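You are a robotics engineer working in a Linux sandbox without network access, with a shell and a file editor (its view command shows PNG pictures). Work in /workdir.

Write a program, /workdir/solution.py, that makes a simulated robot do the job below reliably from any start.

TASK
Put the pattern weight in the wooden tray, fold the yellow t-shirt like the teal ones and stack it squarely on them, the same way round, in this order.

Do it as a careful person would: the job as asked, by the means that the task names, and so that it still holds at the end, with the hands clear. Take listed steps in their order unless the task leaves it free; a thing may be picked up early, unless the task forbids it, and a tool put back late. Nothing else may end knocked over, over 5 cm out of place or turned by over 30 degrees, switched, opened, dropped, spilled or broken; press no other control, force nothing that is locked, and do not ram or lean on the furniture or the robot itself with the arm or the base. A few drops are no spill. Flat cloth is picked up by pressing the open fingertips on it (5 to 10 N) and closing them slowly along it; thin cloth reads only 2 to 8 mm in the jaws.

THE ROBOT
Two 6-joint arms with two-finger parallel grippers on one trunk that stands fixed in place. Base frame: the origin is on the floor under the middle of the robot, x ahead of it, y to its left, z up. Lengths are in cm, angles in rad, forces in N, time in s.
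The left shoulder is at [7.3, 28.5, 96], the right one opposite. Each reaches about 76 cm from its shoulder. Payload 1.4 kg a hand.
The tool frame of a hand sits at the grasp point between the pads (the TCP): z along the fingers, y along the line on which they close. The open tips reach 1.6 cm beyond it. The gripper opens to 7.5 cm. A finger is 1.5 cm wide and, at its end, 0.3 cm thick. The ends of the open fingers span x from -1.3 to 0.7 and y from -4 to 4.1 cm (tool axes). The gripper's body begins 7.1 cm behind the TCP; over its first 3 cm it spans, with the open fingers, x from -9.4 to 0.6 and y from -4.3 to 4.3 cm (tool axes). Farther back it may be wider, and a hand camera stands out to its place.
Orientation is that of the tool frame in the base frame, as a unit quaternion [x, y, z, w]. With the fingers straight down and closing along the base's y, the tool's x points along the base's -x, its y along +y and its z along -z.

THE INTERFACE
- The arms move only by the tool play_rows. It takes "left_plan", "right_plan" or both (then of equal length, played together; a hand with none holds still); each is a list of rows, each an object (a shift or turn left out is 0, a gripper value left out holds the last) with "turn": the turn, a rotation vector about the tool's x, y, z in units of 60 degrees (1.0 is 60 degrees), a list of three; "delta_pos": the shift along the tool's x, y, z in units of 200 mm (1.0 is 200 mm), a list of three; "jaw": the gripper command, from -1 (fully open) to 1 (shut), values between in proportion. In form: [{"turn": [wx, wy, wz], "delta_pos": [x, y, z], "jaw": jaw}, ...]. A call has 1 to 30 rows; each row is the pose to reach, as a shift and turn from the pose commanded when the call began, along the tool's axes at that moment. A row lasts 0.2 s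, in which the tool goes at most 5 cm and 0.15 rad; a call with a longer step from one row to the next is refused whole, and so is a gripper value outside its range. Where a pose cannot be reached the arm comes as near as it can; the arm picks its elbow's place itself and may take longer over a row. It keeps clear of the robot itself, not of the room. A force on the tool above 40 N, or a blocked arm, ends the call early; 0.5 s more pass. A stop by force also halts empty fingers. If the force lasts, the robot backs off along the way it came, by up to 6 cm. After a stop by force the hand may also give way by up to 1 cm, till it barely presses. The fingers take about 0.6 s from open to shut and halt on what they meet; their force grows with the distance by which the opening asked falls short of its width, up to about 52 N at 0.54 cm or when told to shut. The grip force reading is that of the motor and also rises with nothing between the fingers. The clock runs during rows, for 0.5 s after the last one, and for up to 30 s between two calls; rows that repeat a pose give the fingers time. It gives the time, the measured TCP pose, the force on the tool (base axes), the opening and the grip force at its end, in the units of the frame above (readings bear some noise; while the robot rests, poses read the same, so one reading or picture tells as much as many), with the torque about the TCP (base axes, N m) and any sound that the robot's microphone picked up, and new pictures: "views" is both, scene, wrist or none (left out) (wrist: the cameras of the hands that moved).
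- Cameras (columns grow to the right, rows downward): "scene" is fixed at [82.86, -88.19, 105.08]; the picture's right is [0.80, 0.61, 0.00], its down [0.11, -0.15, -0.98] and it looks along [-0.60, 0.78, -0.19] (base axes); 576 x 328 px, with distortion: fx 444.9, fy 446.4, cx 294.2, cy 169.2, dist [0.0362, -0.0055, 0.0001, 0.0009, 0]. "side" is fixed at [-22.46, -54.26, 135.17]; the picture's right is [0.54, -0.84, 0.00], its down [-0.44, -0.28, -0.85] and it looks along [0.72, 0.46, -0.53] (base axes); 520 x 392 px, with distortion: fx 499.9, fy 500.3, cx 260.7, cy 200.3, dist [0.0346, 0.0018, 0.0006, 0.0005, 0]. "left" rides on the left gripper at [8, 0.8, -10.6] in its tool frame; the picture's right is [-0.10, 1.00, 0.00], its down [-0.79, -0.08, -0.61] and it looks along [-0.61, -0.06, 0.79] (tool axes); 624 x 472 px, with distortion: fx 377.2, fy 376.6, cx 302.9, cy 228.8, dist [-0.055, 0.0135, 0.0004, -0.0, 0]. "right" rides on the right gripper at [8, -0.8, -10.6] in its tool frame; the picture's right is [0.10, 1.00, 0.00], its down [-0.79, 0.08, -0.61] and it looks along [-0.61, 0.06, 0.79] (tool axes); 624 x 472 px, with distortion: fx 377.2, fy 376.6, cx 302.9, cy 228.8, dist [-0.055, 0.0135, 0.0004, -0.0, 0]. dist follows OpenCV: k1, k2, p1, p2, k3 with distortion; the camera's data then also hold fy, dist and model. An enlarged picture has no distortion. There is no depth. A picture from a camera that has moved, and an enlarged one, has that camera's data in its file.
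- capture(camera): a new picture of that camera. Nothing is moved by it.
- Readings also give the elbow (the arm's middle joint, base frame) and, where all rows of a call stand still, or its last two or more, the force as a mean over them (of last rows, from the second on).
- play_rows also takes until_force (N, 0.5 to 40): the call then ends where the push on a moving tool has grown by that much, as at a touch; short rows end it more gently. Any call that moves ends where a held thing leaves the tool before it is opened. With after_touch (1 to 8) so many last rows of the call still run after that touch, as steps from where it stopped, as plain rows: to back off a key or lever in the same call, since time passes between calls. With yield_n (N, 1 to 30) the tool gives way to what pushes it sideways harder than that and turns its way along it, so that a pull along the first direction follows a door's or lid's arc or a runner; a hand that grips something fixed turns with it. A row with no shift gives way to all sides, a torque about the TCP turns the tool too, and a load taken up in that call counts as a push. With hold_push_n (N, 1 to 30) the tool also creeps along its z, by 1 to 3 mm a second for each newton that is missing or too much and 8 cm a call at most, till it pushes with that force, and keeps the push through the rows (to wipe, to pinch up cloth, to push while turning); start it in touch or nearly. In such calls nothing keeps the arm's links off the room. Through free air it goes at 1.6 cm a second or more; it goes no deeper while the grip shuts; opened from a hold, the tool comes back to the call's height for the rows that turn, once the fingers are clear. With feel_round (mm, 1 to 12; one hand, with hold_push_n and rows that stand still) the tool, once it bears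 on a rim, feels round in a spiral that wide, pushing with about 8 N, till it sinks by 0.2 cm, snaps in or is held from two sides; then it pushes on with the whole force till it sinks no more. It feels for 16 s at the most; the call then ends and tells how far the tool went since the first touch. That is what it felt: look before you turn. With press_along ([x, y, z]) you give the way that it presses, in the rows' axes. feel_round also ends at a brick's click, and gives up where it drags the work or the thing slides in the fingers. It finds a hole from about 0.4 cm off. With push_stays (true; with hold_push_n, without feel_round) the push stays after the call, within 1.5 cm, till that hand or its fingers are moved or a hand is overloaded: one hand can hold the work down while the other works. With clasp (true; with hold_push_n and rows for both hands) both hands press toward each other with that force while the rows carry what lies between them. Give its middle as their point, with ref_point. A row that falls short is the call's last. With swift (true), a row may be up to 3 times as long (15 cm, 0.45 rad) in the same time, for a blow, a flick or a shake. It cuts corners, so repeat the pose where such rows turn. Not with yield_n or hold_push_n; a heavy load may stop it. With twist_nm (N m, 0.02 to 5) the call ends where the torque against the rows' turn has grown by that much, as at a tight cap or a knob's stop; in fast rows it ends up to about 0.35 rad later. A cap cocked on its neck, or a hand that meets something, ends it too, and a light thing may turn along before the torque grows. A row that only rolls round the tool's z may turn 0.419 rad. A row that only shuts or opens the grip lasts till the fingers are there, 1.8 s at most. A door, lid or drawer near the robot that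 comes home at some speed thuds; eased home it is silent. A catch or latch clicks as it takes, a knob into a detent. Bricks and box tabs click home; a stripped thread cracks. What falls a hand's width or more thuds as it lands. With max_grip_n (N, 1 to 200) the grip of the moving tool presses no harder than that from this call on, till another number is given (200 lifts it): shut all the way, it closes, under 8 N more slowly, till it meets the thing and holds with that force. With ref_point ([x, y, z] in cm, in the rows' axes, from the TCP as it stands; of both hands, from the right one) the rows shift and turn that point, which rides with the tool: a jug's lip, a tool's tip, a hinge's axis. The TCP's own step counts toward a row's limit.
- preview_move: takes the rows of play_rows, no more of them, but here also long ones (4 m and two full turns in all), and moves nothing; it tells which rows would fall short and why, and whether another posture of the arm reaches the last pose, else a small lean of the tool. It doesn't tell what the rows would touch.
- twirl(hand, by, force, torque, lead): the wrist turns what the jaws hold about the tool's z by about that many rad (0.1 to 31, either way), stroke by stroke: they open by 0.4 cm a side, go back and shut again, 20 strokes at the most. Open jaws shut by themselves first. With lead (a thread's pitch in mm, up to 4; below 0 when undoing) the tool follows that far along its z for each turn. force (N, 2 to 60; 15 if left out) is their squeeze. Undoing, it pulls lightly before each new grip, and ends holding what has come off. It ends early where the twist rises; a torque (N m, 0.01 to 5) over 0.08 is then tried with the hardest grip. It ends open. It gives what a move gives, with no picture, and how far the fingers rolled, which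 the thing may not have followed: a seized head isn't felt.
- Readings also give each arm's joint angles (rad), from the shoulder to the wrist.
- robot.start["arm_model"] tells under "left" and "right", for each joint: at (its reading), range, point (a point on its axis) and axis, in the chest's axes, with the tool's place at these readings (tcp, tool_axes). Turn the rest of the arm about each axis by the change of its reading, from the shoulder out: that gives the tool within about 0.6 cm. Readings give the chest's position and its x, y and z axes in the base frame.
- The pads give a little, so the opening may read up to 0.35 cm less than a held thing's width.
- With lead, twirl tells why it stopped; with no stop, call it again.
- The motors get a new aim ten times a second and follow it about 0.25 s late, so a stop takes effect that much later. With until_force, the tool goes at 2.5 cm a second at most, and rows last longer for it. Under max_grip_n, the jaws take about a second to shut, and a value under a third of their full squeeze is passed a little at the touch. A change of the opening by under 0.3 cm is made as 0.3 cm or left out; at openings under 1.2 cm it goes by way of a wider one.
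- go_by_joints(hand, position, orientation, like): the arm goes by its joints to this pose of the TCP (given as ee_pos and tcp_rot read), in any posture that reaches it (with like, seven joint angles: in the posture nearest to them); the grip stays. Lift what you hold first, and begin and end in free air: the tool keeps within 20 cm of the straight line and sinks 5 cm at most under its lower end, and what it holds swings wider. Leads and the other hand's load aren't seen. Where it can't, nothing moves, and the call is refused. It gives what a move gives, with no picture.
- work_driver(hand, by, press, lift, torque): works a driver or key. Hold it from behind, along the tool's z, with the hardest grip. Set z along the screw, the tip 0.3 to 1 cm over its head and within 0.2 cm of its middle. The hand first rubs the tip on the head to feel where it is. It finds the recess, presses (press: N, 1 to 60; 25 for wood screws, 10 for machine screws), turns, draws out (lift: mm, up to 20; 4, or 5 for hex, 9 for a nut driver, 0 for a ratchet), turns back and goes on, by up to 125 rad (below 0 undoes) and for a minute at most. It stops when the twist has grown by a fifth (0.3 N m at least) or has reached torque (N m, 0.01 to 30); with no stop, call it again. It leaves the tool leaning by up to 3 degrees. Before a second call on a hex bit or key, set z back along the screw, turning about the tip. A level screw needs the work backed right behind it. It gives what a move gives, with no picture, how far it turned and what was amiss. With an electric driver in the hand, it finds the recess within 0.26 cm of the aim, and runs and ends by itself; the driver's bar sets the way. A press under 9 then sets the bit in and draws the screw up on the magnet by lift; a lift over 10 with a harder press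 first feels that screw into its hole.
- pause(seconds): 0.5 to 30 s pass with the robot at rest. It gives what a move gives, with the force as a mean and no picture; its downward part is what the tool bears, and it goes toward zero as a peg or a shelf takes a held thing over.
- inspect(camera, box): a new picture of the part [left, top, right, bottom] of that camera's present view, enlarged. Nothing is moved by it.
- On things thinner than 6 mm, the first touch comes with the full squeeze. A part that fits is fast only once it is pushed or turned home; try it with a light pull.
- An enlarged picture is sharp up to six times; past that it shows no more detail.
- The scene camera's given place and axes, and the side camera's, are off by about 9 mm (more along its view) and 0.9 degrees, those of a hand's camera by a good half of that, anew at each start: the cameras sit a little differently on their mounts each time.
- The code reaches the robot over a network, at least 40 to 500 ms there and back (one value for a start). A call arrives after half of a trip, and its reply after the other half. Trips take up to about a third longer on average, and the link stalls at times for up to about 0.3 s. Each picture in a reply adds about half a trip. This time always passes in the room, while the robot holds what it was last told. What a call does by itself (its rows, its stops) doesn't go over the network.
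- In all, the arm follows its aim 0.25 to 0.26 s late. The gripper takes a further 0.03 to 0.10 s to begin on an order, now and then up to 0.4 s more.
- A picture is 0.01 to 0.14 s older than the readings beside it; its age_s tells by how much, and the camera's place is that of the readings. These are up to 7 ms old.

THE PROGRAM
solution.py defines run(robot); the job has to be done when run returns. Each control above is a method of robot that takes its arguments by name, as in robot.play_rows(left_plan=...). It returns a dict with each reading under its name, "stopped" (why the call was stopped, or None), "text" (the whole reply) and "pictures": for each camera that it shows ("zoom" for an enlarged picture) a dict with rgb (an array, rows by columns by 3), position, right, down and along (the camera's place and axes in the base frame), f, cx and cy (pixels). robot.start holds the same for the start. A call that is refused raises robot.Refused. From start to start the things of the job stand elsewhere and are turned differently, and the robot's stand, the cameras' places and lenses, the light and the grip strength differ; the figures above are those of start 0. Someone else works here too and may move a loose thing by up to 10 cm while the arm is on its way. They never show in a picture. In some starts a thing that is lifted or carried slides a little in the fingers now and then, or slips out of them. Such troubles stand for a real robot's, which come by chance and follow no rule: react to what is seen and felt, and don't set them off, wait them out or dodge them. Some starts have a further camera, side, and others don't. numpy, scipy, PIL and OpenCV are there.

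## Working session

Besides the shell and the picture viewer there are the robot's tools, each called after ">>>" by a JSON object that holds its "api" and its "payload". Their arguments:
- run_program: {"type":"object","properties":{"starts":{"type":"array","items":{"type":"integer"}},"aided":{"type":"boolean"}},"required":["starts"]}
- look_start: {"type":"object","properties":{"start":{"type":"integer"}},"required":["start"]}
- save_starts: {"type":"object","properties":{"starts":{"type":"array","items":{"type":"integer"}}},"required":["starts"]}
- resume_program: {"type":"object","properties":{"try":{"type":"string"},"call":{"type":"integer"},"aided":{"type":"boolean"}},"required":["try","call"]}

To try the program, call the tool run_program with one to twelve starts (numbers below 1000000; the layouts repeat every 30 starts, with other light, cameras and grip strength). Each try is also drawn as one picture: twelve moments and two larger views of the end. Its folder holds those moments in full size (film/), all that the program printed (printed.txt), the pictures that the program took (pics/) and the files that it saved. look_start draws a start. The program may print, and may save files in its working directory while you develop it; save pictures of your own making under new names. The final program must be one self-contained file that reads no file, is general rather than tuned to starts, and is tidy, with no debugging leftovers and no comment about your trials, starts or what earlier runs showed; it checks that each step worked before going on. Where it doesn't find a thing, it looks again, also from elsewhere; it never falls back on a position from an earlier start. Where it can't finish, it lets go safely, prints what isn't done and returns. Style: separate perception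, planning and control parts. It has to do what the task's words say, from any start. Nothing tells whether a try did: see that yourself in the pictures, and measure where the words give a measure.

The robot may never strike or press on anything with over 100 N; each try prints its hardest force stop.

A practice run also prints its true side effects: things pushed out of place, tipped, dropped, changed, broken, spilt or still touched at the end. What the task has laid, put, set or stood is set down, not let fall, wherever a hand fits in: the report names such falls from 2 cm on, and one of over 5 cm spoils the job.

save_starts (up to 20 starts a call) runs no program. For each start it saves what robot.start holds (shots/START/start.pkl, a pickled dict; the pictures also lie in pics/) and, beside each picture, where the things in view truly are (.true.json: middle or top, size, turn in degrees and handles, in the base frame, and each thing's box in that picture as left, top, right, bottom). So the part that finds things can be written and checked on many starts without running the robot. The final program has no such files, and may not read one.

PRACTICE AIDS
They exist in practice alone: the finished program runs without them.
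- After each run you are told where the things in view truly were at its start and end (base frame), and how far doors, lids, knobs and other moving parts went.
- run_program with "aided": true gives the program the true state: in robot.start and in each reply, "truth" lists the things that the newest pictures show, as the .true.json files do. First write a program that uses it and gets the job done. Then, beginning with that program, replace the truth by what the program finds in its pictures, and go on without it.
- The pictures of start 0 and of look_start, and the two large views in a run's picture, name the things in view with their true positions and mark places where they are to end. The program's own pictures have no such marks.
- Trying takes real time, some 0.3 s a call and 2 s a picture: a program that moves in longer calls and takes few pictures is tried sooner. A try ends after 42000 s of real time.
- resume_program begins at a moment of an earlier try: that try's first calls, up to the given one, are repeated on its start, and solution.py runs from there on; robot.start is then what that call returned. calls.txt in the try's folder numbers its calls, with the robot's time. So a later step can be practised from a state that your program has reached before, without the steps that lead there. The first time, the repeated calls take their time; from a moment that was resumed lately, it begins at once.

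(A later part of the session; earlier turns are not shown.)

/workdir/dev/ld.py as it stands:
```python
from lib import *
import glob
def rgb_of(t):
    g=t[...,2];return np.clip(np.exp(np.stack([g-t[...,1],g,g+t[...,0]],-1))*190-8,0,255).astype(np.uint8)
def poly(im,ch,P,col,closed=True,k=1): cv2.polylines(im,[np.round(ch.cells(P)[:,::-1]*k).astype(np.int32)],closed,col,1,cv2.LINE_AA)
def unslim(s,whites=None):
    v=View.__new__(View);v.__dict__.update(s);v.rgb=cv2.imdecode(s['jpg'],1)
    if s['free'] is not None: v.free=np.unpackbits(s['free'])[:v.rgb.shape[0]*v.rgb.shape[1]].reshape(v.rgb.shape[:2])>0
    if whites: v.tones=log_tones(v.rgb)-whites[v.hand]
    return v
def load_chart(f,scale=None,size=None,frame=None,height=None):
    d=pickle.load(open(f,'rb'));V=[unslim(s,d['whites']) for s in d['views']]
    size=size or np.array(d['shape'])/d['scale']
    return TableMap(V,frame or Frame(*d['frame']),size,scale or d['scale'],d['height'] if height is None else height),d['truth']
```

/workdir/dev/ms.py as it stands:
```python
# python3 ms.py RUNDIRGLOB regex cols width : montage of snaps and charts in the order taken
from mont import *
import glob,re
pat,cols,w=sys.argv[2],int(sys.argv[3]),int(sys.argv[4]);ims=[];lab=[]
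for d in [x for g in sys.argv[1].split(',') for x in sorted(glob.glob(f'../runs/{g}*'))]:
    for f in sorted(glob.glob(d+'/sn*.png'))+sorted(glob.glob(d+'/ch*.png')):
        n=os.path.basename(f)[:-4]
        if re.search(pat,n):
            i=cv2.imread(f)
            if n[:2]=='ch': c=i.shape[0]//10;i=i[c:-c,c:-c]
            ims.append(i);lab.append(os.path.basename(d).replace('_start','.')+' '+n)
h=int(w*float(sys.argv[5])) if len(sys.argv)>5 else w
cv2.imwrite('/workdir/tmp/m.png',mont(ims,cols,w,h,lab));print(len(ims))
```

```bash
cd /workdir/dev; cat lab0.py lab1.py l1.py l2.py l3.py
```

```text
def face_truth():
    t = DEV.truth.get('yellow t-shirt'); return t and 'own_corners' in t and round(cv2.contourArea(np.array(t['own_corners'], np.float32)[:, :2].copy(), True))
def teal():
    return ' '.join('%s(%.1f %.1f %.0f)' % (k[-1], *t['centre'][:2], t['yaw'] + 90) for k, t in sorted(DEV.truth.items()) if 'teal' in k)
def show(p): return {h[0]: (q.tip[:2], np.degrees(q.angles()).round().astype(int)) for h, q in p.items()}
class Cloth:
    def __init__(self, bench, P):
        self.bench, self.arms, self.reach, self.P, self.H = bench, bench.arms, bench.reach, P, ClothHands(bench)
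        self.site = choose_site(bench.table, [bench.tray, bench.pile]); log('site', self.site)
        self.centre = self.site.world((19, 0)); self.res = []
    def paint(self, F, pts=None):
        if dry(self.arms.robot): self.arms.robot.paint(F.world(PATTERN.outline if pts is None else pts))
    def look(self, tag, centre=None, radius=26, count=5, angle=None, height=0.8, hands=HANDS):
        b = self.bench
        chart = b.chart(self.centre if centre is None else centre, radius, count, height, 6, hands)
        b.cloth = Patch(chart, find_cloth(chart, [(b.weight, WEIGHT_RADIUS + 1)]))
        dump_chart(chart, tag); self.score = 0
        if angle is not None:
            self.frame, self.score = PATTERN.fit(b.cloth, angle + np.radians(np.arange(-54, 55, 6)))
            self.res.append((shirt_truth()[0], face_truth() > 0))
        log('LOOK', tag, shirt_truth(), face_truth(), 'area', round(b.cloth.area), 'score', round(self.score), getattr(self, 'frame', None))
        return b.cloth
    def take(self, places, w, rise=6.0, slack=1.2, closing=None):
        if closing is None: closing = bearing(places['left'] - places['right'])
        for k in range(4):
            poses = pinch_poses(self.reach, places, closing, slack)
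            if poses is None:
                places = {h: p - 2 * heading(self.site.angle) for h, p in places.items()}; log('UNREACHABLE'); continue
            log('PINCH', show(poses))
            try:
                self.H.pinch(poses, w, rise); return poses
            except Blocked as e:
                log('MISS', e); self.H.release(list(poses), w)
                places = {h: p + (h not in self.H.holding()) * 1.0 * unit(self.bench.cloth.middle - p) for h, p in places.items()}
        raise Unfinished('pinch')
    def limit(self, span, us, z, most, width=None):
        for u in us:
            w = span.at(self.site, u, z, width); p = self.reach.settle(w)
            if p and max(q.slant() for q in p.values()) < most: return u
        return us[-1]
    def hang(self, poses, u0, H, rise):
        span = Span(poses); span.width = max(span.width - 0.5, 16)
        self.arms.glide([shifted(poses, rise * UP), span.at(self.site, u0, H)], 35, settle=1)
        if not dry(self.arms.robot): span.width = self.H.stretch(lambda d: span.at(self.site, u0, H, d), span.width)
        log('HANG', span.width, DEV.truth.get('yellow t-shirt', {}).get('own_corners'))
        return span
    def relay(self, places, drag, drop, heap=False, near=None, slack=1.2):
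        P = self.P; poses = self.take(places, P['w'], 10.0 if heap else 6.0, 0.5 if heap else slack); span = Span(poses); H = drop + 4
        edge = -self.bench.table.local(self.site.origin)[0]
        if drag:
            u1 = self.limit(span, np.arange(38.5 - drop if near is None else near, 12, 0.5), 0, 0.4)
            u0 = self.limit(span, np.arange(u1 + drop + P['over'], 20, -1.0), H, 1.45)
        else:
            u1 = self.limit(span, np.arange(drop, 20, -0.5), 0, 0.72)
            u0 = self.limit(span, np.arange(max(u1 - drop - P['over'], edge - 3), 10, 1.0), H, 1.0)
        log('LAY', u0, u1, H)
        span = self.hang(poses, u0, H, 10 if heap else 4); s = np.sign(u1 - u0)
        self.arms.glide([span.at(self.site, u, z) for u, z in ((u0 + s * 0.5, drop + 1), (u1 - s * 2.5, 1.5), (u1, 0.0))], P['v'], settle=1)
        self.H.release(HANDS, P['w'])
    def twist(self, places, drop):
        P = self.P; poses = self.take(places, P['w']); span = Span(poses); H = drop + 2; S = self.site
        spot = np.array([max(44, self.bench.table.origin[0] + 15), np.clip(S.world((15, 0))[1] + 3, -6, 6)])
        def st(shift, a, z):
            w = span.at(Frame(spot + shift, a), 0, z); return {h: Pose(p.tip, outward(h, p.tip)) for h, p in w.items()}
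        span.width = max(span.width - 1.5, 19); a = P['ta']
        self.arms.glide([shifted(poses, 4 * UP), st((4, -14), 0.3 * a, H)], 35)
        self.arms.glide([st((3, -13), 0.55 * a, 22), st((0, -9), 0.85 * a, 11), st((0, -2), a, 1.5), st((0, 0), a, 0)], 30, settle=1)
        tips = {other_hand(h): self.arms.tip(h)[:2] for h in HANDS}
        self.H.release(HANDS, P['w'])
        if P.get('tlook'): self.look('twist', spot, 20, 3)
        else: self.arms.rest()
        return tips
    def corner(self, F, along, y, w, limit, ins=1.2, mid=19.0, out=-0.4):
        c = self.bench.cloth; x, side = along * heading(F.angle), np.sign(y) * heading(F.angle + math.pi / 2)
        start = c.exit(F.world((mid, y)), x, 24) - ins * x
        return c.exit(start, side, limit) - (w / 2 - out - 0.8) * side
    def two(self, pts): return dict(zip(HANDS, sorted(pts, key=lambda p: -self.site.local(p)[1])))
    def hem(self): return self.two([self.corner(self.frame, -1, s * 10.5, self.P['w'], 7) for s in (1, -1)])
    def shoulders(self): return self.two([self.corner(self.frame, 1, s * self.P['sy'], self.P['w'], 3.5, 1.3, 26) for s in (1, -1)])
    def fold_in(self, s, xs, line):
        """pinch the outline at these places along the shirt, and mirror them in the fold line"""
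        F, c, w, P = self.frame, self.bench.cloth, self.P['wf'], self.P; side = s * heading(F.angle + math.pi / 2); opts = []
        for back in (0, 2, 4, 6, 8):
            pts = [c.exit(F.world((x + (back if x < 8 else 0), s * 6)), side, 18) - (w / 2 - P['out']) * side for x in xs]
            goals = [F.world((x, s * (2 * line - (y - w / 2) + 0.3))) for x, y in F.local(pts) * (1, s)]
            for hands in itertools.permutations(HANDS, len(xs)):
                poses = pinch_poses(self.reach, dict(zip(hands, pts)), bearing(side), 1.6)
                ends = poses and self.reach.settle({h: Pose(at_height(g, 1), poses[h].yaw, poses[h].tilt) for h, g in zip(hands, goals)})
                if ends: opts.append((sum(abs(p.tilt) + 3 * abs(p.lean) + 2 * abs(wrap(p.yaw + math.pi / 2 - bearing(side), math.pi)) + 0.003 * reach_distance(h, p.tip) for d in (poses, ends) for h, p in d.items()), poses, dict(zip(hands, goals))))
            if opts: break
        if not opts or (len(xs) == 2 and min(o[0] for o in opts) > 6.5): log('NOFOLD', xs, [o[0] for o in opts]); return False
        cost, poses, goals = min(opts, key=lambda o: o[0]); log('FOLD', s, xs, cost, F.local(pts).tolist(), show(poses))
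        try:
            self.H.pinch(poses, w); self.H.swing_over(poses, goals, 1.0, P['lean'], 16)
        except Blocked as e:
            log('MISS', e); self.bench.let_go(); self.arms.rest(); return False
        self.H.release(list(poses), 2.0); return True
    def sides(self):
        P, F = self.P, self.frame; c = self.bench.cloth
        hem = {s: F.local(c.exit(F.world((19, s * 10.5)), -heading(F.angle), 24))[0] + P['hin'] for s in (1, -1)}
        for s in (1, -1):
            if not (P.get('both') and self.fold_in(s, [P['sx'], hem[s]], P['line'])): self.fold_in(s, [P['sx']], P['line']); hem[s] = [hem[s]]
        self.look('s1', radius=23, count=3)
        for s in (1, -1):
            if isinstance(hem[s], list): self.fold_in(s, hem[s], P['line'] - 0.3)
        self.paint(F, [(0, 9), (36, 9), (38.5, 4), (38.5, -4), (36, -9), (0, -9)])
        for k in range(2):
            c = self.look('strip', radius=23, count=3); L = F.local(c.outline); done = True
            for s in (1, -1):
                x, y = (L * (1, s))[np.argmax(L[:, 1] * s)]; log('worst', s, x, y)
                if y > P['line'] + 2.3 and k < 1: self.fold_in(s, [np.clip(x, 2, 33)], P['line']); done = False
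            if done: break
    def half(self):
        F, w, P = self.frame, 3.0, self.P; L = F.local(self.bench.cloth.outline); ends = np.percentile(L[:, 0], [1, 99]); fold = ends[1] - 19.6
        mid = np.mean(np.percentile(L[(L[:, 0] > 8) & (L[:, 0] < 30), 1], [10, 90])); log('strip', ends, mid)
        x = heading(F.angle); pts = [self.bench.cloth.exit(F.world((26, s * P['hy'])), x, 24) - 1.2 * x for s in (1, -1)]
        poses = self.take(self.two(pts), w)
        goals = {h: F.world((2 * fold - F.local(p.tip[:2])[0] + 1.5, F.local(p.tip[:2])[1])) for h, p in poses.items()}
        for k in range(8):
            if self.reach.settle({h: Pose(at_height(goals[h], 2.5), p.yaw, 0.5, p.lean) for h, p in poses.items()}): break
            goals = {h: g + x for h, g in goals.items()}; log('SHORT')
        self.H.swing_over(poses, goals, 2.5, 0.0, 22); self.H.release(HANDS, 3.0)
        return F.world((fold - 9.5, mid))
    def see_pile(self, guess, loaded=False, count=2):
        b = self.bench; ch = b.chart(guess.origin, 13, count, 6.0 if loaded else 3.6, 6, ('right',))
        if dry(self.arms.robot): return guess
        mask = blobs(opened(is_teal(ch.tones) | is_yellow(ch.tones), 1.2 * ch.scale))[0] if loaded else find_teal(ch)
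        box = square_up(ch.outline(mask), guess.angle); log('SEE', box.frame.origin, round(math.degrees(box.frame.angle)), box.size, teal())
        if loaded: dump_chart(ch, 'ride')
        return box.frame
    def slide_pile(self, F, miss, lead, tol, obstacles, loaded=False):
        b, arms = self.bench, self.arms; pu = Pusher(self.reach, 'right'); right = b.table.local(self.home.origin)[1] - 8
        def crowding(states, touch):
            found = [8 - b.table.local(states[..., :2])[..., 0], 27 - touch[..., 0], right - b.table.local(states[..., :2])[..., 1]]
            for o in obstacles:
                found += [5 - o.distance(touch), 3.5 - np.min([o.distance(on_pile(states, u, v)) for u, v in itertools.product((-9.6, 0, 9.6), (-8.6, 0, 8.6))], axis=0)]
            return np.maximum(found, 0).sum(0)
        for k in range(10):
            state = np.array([*F.origin, F.angle])
            if miss(state) < tol: break
            plan = pu.plan(F, miss, crowding); log('PLAN', miss(state), [(int(s.quarter), float(s.offset), float(s.distance)) for s in plan])
            if not plan: break
            st = plan[0]; after = pu.advance(state, np.array(st.quarter), np.array(st.offset), np.array(st.distance))[0]
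            rows, w = pu.rows(F, Stroke(st.quarter, st.offset, st.distance + 0.3)), 0.0; log('PUSH', show(rows[0]), show(rows[-1]), 'w %.1f' % w, 'expect', after[:2], round(math.degrees(after[2])))
            arms.rest(['left']); arms.go(shifted(rows[0], 10 * UP), w, settle=1); arms.glide(rows[:1], 14)
            arms.follow(rows[1:], settle=1); back = rows[-3]['right'].tip - rows[-1]['right'].tip
            arms.glide([shifted(rows[-1], back), shifted(rows[-1], back + 10 * UP)], 15)
            F = self.see_pile(Frame(after[:2], after[2]), loaded)
        return F
    def stack(self, packet, pile):
        P, arms = self.P, self.arms; F, size, c = packet.frame, packet.size, self.bench.cloth; w = P['wp']; x, y = heading(F.angle), heading(F.angle + math.pi / 2)
        if P['pp'] == 'side':
            pts = [c.exit(c.exit(F.world((0, s * 6)), -x) + 1.3 * x, s * y, 5) - s * (w / 2 - P['pout']) * y for s in (1, -1)]; closing = None
        else:
            pts = [c.exit(F.world((0, s * 7.0)), -x) + (w / 2 - P['pout']) * x for s in (1, -1)]; closing = F.angle
        poses = self.take(self.two(pts), w, 8.0, 2.0, closing)
        local = {h: F.local(p.tip[:2]) for h, p in poses.items()}; turn = wrap(pile.angle - F.angle); fold = -size[0] / 2
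        inset = np.mean([l[0] for l in local.values()]) - fold if P['pp'] == 'side' else 0.7
        def at(G, u, z, turn):
            return {h: Pose(at_height(G.world((u, local[h][1])), z), p.yaw + turn, p.tilt, p.lean) for h, p in poses.items()}
        end = -PILE_SIZE[0] / 2 + inset; L = 19.5; top = PILE_HEIGHT + L + 3
        u0 = next((u for u in np.arange(end + L + P['pover'], 0, -1.0) if self.reach.settle(at(pile, u, top, turn))), 0); log('STACK', u0, end, turn)
        arms.glide([shifted(poses, 3 * UP), at(F, fold + 10, 17, 0), at(F, fold + 10, top, 0)], 20, views='both')
        arms.glide([at(pile, u0, top, turn)], 20, settle=2, views='both')
        arms.glide([at(pile, u0 - 0.5, top - 3, turn), at(pile, end + 2, PILE_HEIGHT + 2.5, turn), at(pile, end, PILE_HEIGHT + P['pz'], turn)], 14, settle=1, views='both')
        self.H.release(HANDS, w)
def fold(C, pts, goals, w=3.0, closing=math.pi / 2, lean=0.0, height=1.0, tag='f', arc=0.45, speed=14, slack=1.6):
    F, arms = C.frame, C.arms
    poses = pinch_poses(C.reach, {h: F.world(p) for h, p in pts.items()}, F.angle + closing, slack); log('FOLD', pts, goals, show(poses))
    C.H.pinch(poses, w); st = []
    for share in np.linspace(0, 1, 9)[1:]:
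        st.append({})
        for h, pose in poses.items():
            way = F.world(goals[h]) - pose.tip[:2]; rise = max(arc * length(way), 2.5) * math.sin(share * math.pi) + height * share
            st[-1][h] = Pose(at_height(pose.tip[:2] + way * (1 - math.cos(share * math.pi)) / 2, rise), pose.yaw, pose.tilt, pose.lean - share * lean * (unit(way) @ heading(pose.yaw + math.pi / 2)))
    (arms.glide(st[:4], speed), snap(tag + '_mid'), arms.glide(st[4:], speed, settle=1), snap(tag + '_end')) if tag else arms.glide(st, speed, settle=1)
    C.H.release(list(poses), 2.0); tag and snap(tag + '_rel')
def begin(robot, angle=math.pi):
    b = restore(robot); C = Cloth(b, {}); C.look('start', angle=angle, count=3); return b, C
def profile(C, c):
    L = C.frame.local(c.outline); out = []
    for x in (2, 6, 12, 18, 22, 26, 30, 33, 35):
        m = np.abs(L[:, 0] - x) < 0.4; out.append('%d:%.1f/%.1f' % (x, L[m, 1].min(), L[m, 1].max()) if m.any() else '')
    log('PROFILE', L[:, 0].min().round(1), L[:, 0].max().round(1), *out); return L
def fetch(C, obstacles):
    b = C.bench; t = DEV.truth['folded teal t-shirt']; b.arms.rest()
    C.home = C.see_pile(Frame(b.pile.frame.origin, 0.0), count=3)
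    return C.slide_pile(C.home, laying_miss, 0.0, 1.0, obstacles)
def hem_over(C, w=3.0, end=35.0):
    F, c = C.frame, C.bench.cloth; y = heading(F.angle + math.pi / 2)
    pts = {h: F.local(c.exit(F.world((2.2, 0)), s * y, 12)) - (0.8, s * (w / 2 - 0.2)) for h, s in (('right', 1), ('left', -1))}
    fold(C, pts, {h: (end, p[1]) for h, p in pts.items()}, w, height=2.5, tag='half', arc=0.42, speed=18)
def carry_far(C, pile, pts, w, closing, drop, end, tag='lay', over=1.0, pz=1.0, slack=1.6):
    """hang the packet by its collar end and lay it moving away from the robot"""
    F, arms = C.frame, C.arms
    poses = pinch_poses(C.reach, {h: F.world(p) for h, p in pts.items()}, F.angle + closing, slack); log('TAKE', pts, show(poses))
    C.H.pinch(poses, w, 8.0); snap(tag + '_pinch'); B = Frame(F.world((np.mean([p[0] for p in pts.values()]), 0)), F.angle + math.pi)
    def at(G, u, z): return {h: Pose(at_height(G.world((u, -pts[h][1])), z), p.yaw + wrap(G.angle - B.angle), p.tilt, p.lean) for h, p in poses.items()}
    top = PILE_HEIGHT + drop + 3; mid = (pile.origin + B.origin) / 2
    arms.glide([at(B, 0.5, 3), at(B, 6, 0.75 * drop), at(B, 10, top)], 18, settle=1); snap(tag + '_up', mid)
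    u0 = end - drop - over
    arms.glide([at(pile, u0, top)], 16, settle=3); snap(tag + '_over', pile.origin)
    arms.glide([at(pile, u0, PILE_HEIGHT + drop), at(pile, (u0 + end) / 2 - 1, PILE_HEIGHT + drop / 2 + 1)], 12); snap(tag + '_mid', pile.origin)
    arms.glide([at(pile, end - 2, PILE_HEIGHT + 3), at(pile, end, PILE_HEIGHT + pz)], 12, settle=1); snap(tag + '_down', pile.origin)
    C.H.release(HANDS, w); snap(tag + '_rel', pile.origin)
    dump_chart(C.bench.chart(pile.origin, 14, 4, 6.0, 8), 'laid'); log('LAID', shirt_truth(), DEV.truth['yellow t-shirt'], teal())
def edge_pinch(C, poses, w, outs, rise=8.0, keep=1.0):
    """pinch with the inner finger standing still"""
    arms, P = C.arms, 1.0
    arms.rest([h for h in HANDS if h not in poses]); arms.go(shifted(poses, rise * UP), w, settle=1)
    arms.follow([shifted(poses, z * UP) for z in [0.75 * rise, 0.3 * rise + 0.8, 1.2, 0.7, 0.1, -P / 2, -P, -P]], stiffness=Reach.LEVEL)
    ws = np.linspace(w, 0, 6)[1:]
    rows = [{h: p.moved(np.array([*(-outs[h] * keep * (w - x) / 2), -P])) for h, p in poses.items()} for x in [*ws, 0, 0]]
    arms.follow(rows, list(ws), Reach.LEVEL); log('HELD', [arms.opening(h) for h in poses])
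    return shifted(rows[-1], P * UP)
def carry_near(C, pile, G, pts, w, closing, drop, end, tag='lay', over=2.0, pz=1.0, point=0.0):
    """G: frame on the fold edge that points away from the robot; hang the packet by its fold and lay it moving toward the robot"""
    arms = C.arms
    poses = pinch_poses(C.reach, {h: G.world(p) for h, p in pts.items()}, G.angle + closing, 2.0); log('TAKE', pts, show(poses))
    poses = edge_pinch(C, poses, w, {h: heading(G.angle) if closing == 0 else SIDE[h] * heading(G.angle + math.pi / 2) for h in HANDS}); snap(tag + '_pinch', G.origin)
    ys = {h: G.local(p.tip[:2])[1] for h, p in poses.items()}
    def at(B, u, z, point=0.0): return {h: Pose(at_height(B.world((u, ys[h])), z), p.yaw + wrap(B.angle - G.angle), p.tilt + (point if closing else 0), p.lean - (0 if closing else SIDE[h] * point)) for h, p in poses.items()}
    top = PILE_HEIGHT + drop + 3
    arms.glide([at(G, -2.5, 3), at(G, -6, 0.75 * drop), at(G, -9, top)], 18, settle=1); snap(tag + '_up', G.world((-9, 0)))
    u0 = end + drop + over
    arms.glide([at(pile, u0, top)], 16, settle=3); snap(tag + '_over', pile.origin)
    arms.glide([at(pile, u0 - 0.7, PILE_HEIGHT + drop), at(pile, (u0 + end) / 2 - 1, PILE_HEIGHT + drop / 2 + 1, point / 2)], 12); snap(tag + '_mid', pile.origin)
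    arms.glide([at(pile, end + 1.5, PILE_HEIGHT + 3, point), at(pile, end, PILE_HEIGHT + pz, point)], 12, settle=1); snap(tag + '_down', pile.origin)
    C.H.release(HANDS, 3.0); snap(tag + '_rel', pile.origin)
    dump_chart(C.bench.chart(pile.origin, 14, 4, 6.0, 8), 'laid'); log('LAID', shirt_truth(), DEV.truth['yellow t-shirt']['corners'], teal())
def roll(C, poses, goals, height, end, speed=14, tag='', lean=0.0, centre=None, snaps=(3, 6)):
    """carry what is pinched at a steady low height to the goals"""
    arms = C.arms; st = []
    for share, rise in ((0.03, 0.3), (0.12, 0.7), (0.25, 1), (0.45, 1), (0.6, 1), (0.75, 1), (0.9, 0.6), (1, 0)):
        st.append({})
        for h, p in poses.items():
            way = goals[h] - p.tip[:2]; base = (p.tip[2] - TABLE_Z) * (1 - share) + end * share
            st[-1][h] = Pose(at_height(p.tip[:2] + way * share, base + rise * height), p.yaw, p.tilt, p.lean - share * lean * (unit(way) @ heading(p.yaw + math.pi / 2)))
    k = 0
    for n in (snaps if tag else ()):
        arms.glide(st[k:n], speed); k = n; snap(f'{tag}_{n}', *(centre or ()))
    arms.glide(st[k:], speed, settle=1); tag and snap(tag + '_end', *(centre or ()))
def sweep(C, hand, path, tilt=0.5, speed=10, yaw=None, opening=0.0):
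    st = [{hand: Pose(at_height(C.frame.world(p[:2]), p[2]), wrap(C.frame.angle + math.pi) if yaw is None else yaw, tilt)} for p in path]
    C.arms.rest([other_hand(hand)]); C.arms.go(shifted(st[0], 5 * UP), opening, settle=1); C.arms.glide(st[:1], 10); C.arms.glide(st[1:], speed, settle=1)
def drag_on(C, G, pile, ys, inset, w, closing, high, edge=False, tag='drag', pz=0.8, end=-8.0):
    arms = C.arms
    if closing: want = {h: Pose(at_height(G.world((inset, y)), 0), G.angle, 0.0, 0.0) for h, y in ys.items()}
    else: want = {h: Pose(at_height(G.world((inset, y)), 0), G.angle - SIDE[h] * math.pi / 2, 0.3) for h, y in ys.items()}
    poses = C.reach.settle(want, np.array([4.0, 0.7, 8.0])); log('TAKE', show(poses))
    if edge: poses = edge_pinch(C, poses, w, {h: SIDE[h] * heading(G.angle + math.pi / 2) if closing else -heading(G.angle) for h in poses})
    else: C.H.pinch(poses, w, 9.0)
    log('HELD', [arms.opening(h) for h in poses]); cen = (G.world((-2, 0)), 24); snap(tag + '_pinch', *cen)
    ys = {h: G.local(p.tip[:2])[1] for h, p in poses.items()}
    def at(B, u, z): return {h: Pose(at_height(B.world((u, ys[h])), z), p.yaw + wrap(B.angle - G.angle), p.tilt, p.lean) for h, p in poses.items()}
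    arms.glide([at(G, inset - 0.3, 3), at(G, inset - 2, high)], 10, settle=1); snap(tag + '_up', *cen)
    arms.glide([at(pile, 0, high)], 10, settle=1); snap(tag + '_mid', *cen)
    arms.glide([at(pile, end + 2, high - 1), at(pile, end, PILE_HEIGHT + pz)], 10, settle=1); snap(tag + '_down', *cen)
    C.H.release(list(poses), 2.5); snap(tag + '_rel', *cen)
    dump_chart(C.bench.chart(pile.origin, 14, 3, 6.0, 8), 'laid'); t = DEV.truth['yellow t-shirt']; log('LAID', shirt_truth(), t['centre'], t['size'] if 'size' in t else '', t['corners'], teal())
def body(robot):
    b = restore(robot); C = Cloth(b, {}); F = C.frame = Frame(np.array([62., -0.7]), 3.3336); X, Y = heading(F.angle), heading(F.angle + math.pi / 2)
    c = C.look('strip', count=2); w = 3.0
    pts = {h: c.exit(F.world((26, s * 6.6)), X, 24) - 1.6 * X for h, s in (('right', 1), ('left', -1))}
    want = {h: Pose(at_height(p, 0), wrap(F.angle + math.pi) - SIDE[h] * math.pi / 2, 0.3) for h, p in pts.items()}
    poses = C.reach.settle(want, np.array([4.0, 0.7, 8.0])); log('TAKE', pts, show(poses))
    C.H.pinch(poses, w); snap('half_pinch', (32, -6), 14); log('HELD', [C.arms.opening(h) for h in HANDS])
    roll(C, poses, {h: F.world((1.5, F.local(p.tip[:2])[1])) for h, p in poses.items()}, 6.5, 3.0, tag='half', snaps=(2, 4, 6)); log('NOTE', show(C.arms.pose))
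    C.H.release(HANDS, 2.5); snap('half_rel', (54, -3), 16)
    c = C.look('half', F.world((9, 0)), 14, 3, height=2.5); profile(C, c); log('MARK', DEV.n)
def run(robot): devrun(robot, body)
def body(robot):
    b = restore(robot); C = Cloth(b, {}); F = C.frame = Frame(np.array([62., -0.7]), 3.3336)
    G = Frame(F.world((16.2, 0.2)), wrap(F.angle - math.pi)); goal = Frame(G.world((-11.3, 0)), G.angle); log('NOTE', b.table, goal, b.pile)
    def miss(s):
        l = goal.local(s[..., :2])
        return np.maximum(np.abs(l[..., 0]) - 0.8, 0) + np.maximum(np.abs(l[..., 1]) - 0.8, 0) + np.maximum(np.abs(wrap(s[..., 2] - goal.angle)) * 15 - 1.2, 0)
    b.arms.rest(); C.home = C.see_pile(Frame(b.pile.frame.origin, wrap(b.pile.frame.angle, math.pi / 2)), count=3)
    P = C.slide_pile(C.home, miss, 0.0, 0.6, [b.tray, Box(Frame(G.world((11.5, 0)), G.angle), np.array([16., 12.]))])
    b.arms.rest(); snap('fetched', (46, -5), 24); log('MARK', P, C.home)
def run(robot): devrun(robot, body)
def body(robot):
    b = restore(robot); C = Cloth(b, {}); F = C.frame = Frame(np.array([62., -0.7]), 3.3336)
    G = Frame(F.world((16.2, 0.2)), wrap(F.angle - math.pi)); pile = Frame(np.array([36.5, -7.0]), 0.18)
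    drag_on(C, G, pile, {'left': 6.6, 'right': -6.6}, 2.0, 3.5, True, 9.0)
def run(robot): devrun(robot, body)
```

```bash
cd /workdir/dev; ls -t *.py | head -20; cat e4.py; cat rep.sh; cat mt.py; cat fake.py | head -80
```

```text
t13.py
t12.py
t11.py
l3.py
lab1.py
l2.py
l1.py
t10.py
lab0.py
mt.py
ms.py
harness.py
mkstate.py
mm.py
x7.py
t9.py
t8.py
fake.py
t7.py
x6.py
SURVEY=[((20,20,90,65,0,0),(-20,20,90,65,0,0)),
((60,20,100,80,60,35),(-40,20,70,80,0,105)),
((70,0,85,80,40,105),(-30,0,95,80,45,80)),
((35,35,70,75,-10,-50),(-40,0,85,80,-20,-105)),
((35,20,60,80,-40,-105),(-35,0,100,80,-50,-70)),
((10,10,65,80,-55,-105),(-20,0,70,80,-60,-105)),
((-10,0,100,80,-20,-105),(20,20,60,80,-40,-105)),
((-5,10,100,60,-30,-70),(20,35,70,75,-10,-50)),
((5,0,100,80,0,0),(65,0,85,80,50,105)),
((28,0,100,80,40,70),(20,20,100,60,60,70))]
def mirror(h,a):
    s=SIDE[h];return np.radians([-s*a[0],a[1],a[2],a[3],s*a[4],s*a[5]])
def run(robot):
    FRIC[:]=0
    A=Arms(robot)
    try:
        A.sync()
        for pr in SURVEY:
            A.joints({h:fk(h,mirror(h,a))[:2] for h,a in zip(SIDE,pr)},'pose',jaw=-1,views='wrist')
        rng=np.random.default_rng(int(abs(robot.start['left_ee_pos'][0])*100))
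        for k in range(16):
            G={}
            for h in SIDE:
                G[h]=reach(h,(rng.uniform(32,52),rng.uniform(12,28) if h=='left' else rng.uniform(-40,-14),rng.uniform(94,102)),rng.uniform(-0.7,0.7),m=0.2,dz=(-7,0,3))
            A.joints(G,'big')
            if k%4==0: A.keep(robot.pause(seconds=1.0),'pause')
            for j in range(3):
                d=rng.normal(size=3)*[0.3,1,2][j]*(1,1,0.5)+(0,0,-4*(j==0))
                G={h:(A.aim[h][0]+d,A.aim[h][1]@Rot.from_rotvec(rng.normal(size=3)*0.03*j).as_matrix()) for h in SIDE}
                n=int(rng.choice([1,2,4,8]))
                A.play({h:A.line(A.aim[h],G[h],n,None,k%2==0) for h in SIDE},'small%d_%d'%(n,k%2))
            if k%4==1: A.keep(robot.pause(seconds=1.0),'pause')
    finally:
        A.save()
        print('real',time.time()-A.t0)
cd /workdir/dev; python3 ms.py $1 "${2:-.}" ${3:-4} ${4:-480} ${5:-0.6}; head -1 ../runs/$1*/log.txt | cut -c1-30;  grep -h "PROFILE\|SEE\|TAKE\|HELD\|LAID\|LOOK\|MARK\|rror\|Blocked\|NOTE" ../runs/$1*/log.txt | cut -c1-200
# python3 mt.py RUN regex cols width [starts]: charts with true landmarks (hem red/blue, upper magenta/cyan, neck green)
from ld import *
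import re
run,pat,cols,w=sys.argv[1],sys.argv[2],int(sys.argv[3]),int(sys.argv[4]);ks=sys.argv[5:];ims=[];lab=[]
for d in ([f'../runs/{run}_start{k}' for k in ks] or sorted(glob.glob(f'../runs/{run}_start*'),key=lambda s:int(s.split('start')[1]))):
    for f in sorted(glob.glob(d+'/ch*.pkl')):
        n=os.path.basename(f)[:-4]
        if not re.search(pat,n): continue
        D=pickle.load(open(f,'rb'));im=cv2.imread(f[:-4]+'.png');ch=TableMap.__new__(TableMap);ch.frame,ch.shape,ch.scale=Frame(*D['frame']),D['shape'],D['scale']
        k=w/im.shape[0]*1.16;im=cv2.resize(im,None,fx=k,fy=k,interpolation=cv2.INTER_CUBIC);t=D['truth'].get('yellow t-shirt',{});s=''
        if 'own_corners' in t:
            for p,c in zip(t['own_corners']+[t['neck']],((0,0,255),(255,0,0),(255,0,255),(255,255,0),(0,200,0))): cv2.circle(im,np.round(ch.cells(p[:2])[::-1]*k).astype(int).tolist(),5,c,2,cv2.LINE_AA)
            s=' %.2f'%t['lies_open']
        for P in D.get('marks',[]): cv2.drawMarker(im,np.round(ch.cells(P)[::-1]*k).astype(int).tolist(),(0,0,0),cv2.MARKER_TILTED_CROSS,9,2)
        c=(im.shape[0]-w)//2;ims.append(im[c:c+w,c:c+w]);lab.append(d.split('start')[1]+' '+n[2:]+s)
cv2.imwrite('/workdir/tmp/m.png',mont(ims,cols,w,w,lab));print(len(ims))
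# dry run: kinematics only, pictures rendered from an ortho mosaic of an old run
from c4 import *
import runpy
class Fake:
    class Refused(Exception): pass
    def __init__(s,k):
        s.start=pickle.load(open(f'/workdir/shots/{k}/start.pkl','rb'))
        V,T,M,G=load(f'../runs/007_start{k}');prep(V,G);s.G=G
        s.ch=TableMap(V,Frame(np.array([50.,-8]),0),(110,170),6,0.7);s.im=rgb_of(s.ch.tones)[:,:,::-1].copy()
        s.im=np.clip(s.im+cv2.GaussianBlur(np.random.default_rng(0).normal(size=s.im.shape[:2])*14,(0,0),1.5)[...,None],0,255).astype(np.uint8)
        s.start['truth']=list(T.values());s.st=dict(s.start);s.pose={h:forward(h,read_joints(s.start,h)) for h in HANDS}
        s.v={h:View(h,s.start['pictures'][h],read_joints(s.start,h),0,0) for h in HANDS};s.weight=True
    def rep(s,views=()):
        r=dict(s.st);r['pictures']={};r['text']=''
        for h in HANDS:
            q=inverse(h,*s.pose[h]);sg=SIDE[h]
            r[h+'_joint angles']=[-sg*q[0],q[1],0,q[2],q[3],sg*q[4]+math.pi/2,-sg*q[5]]
            if h in views:
                v=s.v[h];p,R=s.pose[h];v.place=p+R@v.mount[0];v.axes=R@v.mount[1]
                if not hasattr(v,'rr'): v.rr=v.rays(np.moveaxis(np.indices((472,624))[::-1],0,-1).reshape(-1,2))
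                c=s.ch.cells(meet_plane(v.place,v.rr@v.axes.T,0.3)).reshape(472,624,2)[...,::-1].astype(np.float32)
                im=cv2.remap(s.im,np.ascontiguousarray(c),None,cv2.INTER_LINEAR,borderValue=(170,170,170));im[s.G[h]]=30
                r['pictures'][h]=dict(s.start['pictures'][h],rgb=im,position=v.place,right=v.axes[:,0],down=v.axes[:,1],along=v.axes[:,2])
        return r
    def paint(s,P):
        if not hasattr(s,'bg'):
            m=grown(is_yellow(s.ch.tones),10);s.bg=s.im.copy();s.bg[m]=np.median(s.im[is_bare(s.ch.tones)],0)
        s.im=s.bg.copy();cv2.fillPoly(s.im,[np.round(s.ch.cells(P)[:,::-1]).astype(np.int32)],(190,158,60));s.weight=False
    def go_by_joints(s,hand,position,orientation,like=None):
        s.pose[hand]=(np.array(position),Rotation.from_quat(orientation).as_matrix());return s.rep()
    def pause(s,seconds): return s.rep()
    def play_rows(s,**k):
        mv=[]
        for h in HANDS:
            if h+'_plan' not in k: continue
            mv.append(h);p0,R0=s.pose[h];pp,Rp=p0,R0;assert len(k[h+'_plan'])<=30
            for i,r in enumerate(k[h+'_plan']):
                p=p0+R0@np.array(r['delta_pos'])*20;R=R0@rot_vec(np.array(r['turn'])*np.pi/3)
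                if length(p-pp)>15 or length(turn_between(Rp,R))>0.45: print('TOO LONG',h,i,p)
                if joint_margins(inverse(h,p,R)).min()<-0.15: print('UNREACH',h,p)
                pp,Rp=p,R
                if 'jaw' in r: w=(1-r['jaw'])*3.75;s.st[h+'_gripper_width']=max(w,4.7 if s.weight else 0.4)
            s.pose[h]=(p,R);n=len(k[h+'_plan'])
        g=arm_gap({h:inverse(h,*s.pose[h]) for h in HANDS})
        if g<0: print('GAP',round(g,1))
        s.st['time_s']+=0.2*n+0.6
        return s.rep(mv if k.get('views') in('wrist','both') else ())
if __name__=='__main__':
    for k in sys.argv[1:]:
        os.chdir('/workdir/dev');f=Fake(int(k));os.makedirs('/workdir/tmp/fake',exist_ok=True);os.chdir('/workdir/tmp/fake');runpy.run_path(os.environ.get('S','/workdir/solution.py'))['run'](f);print(k,f.st['time_s'])
```

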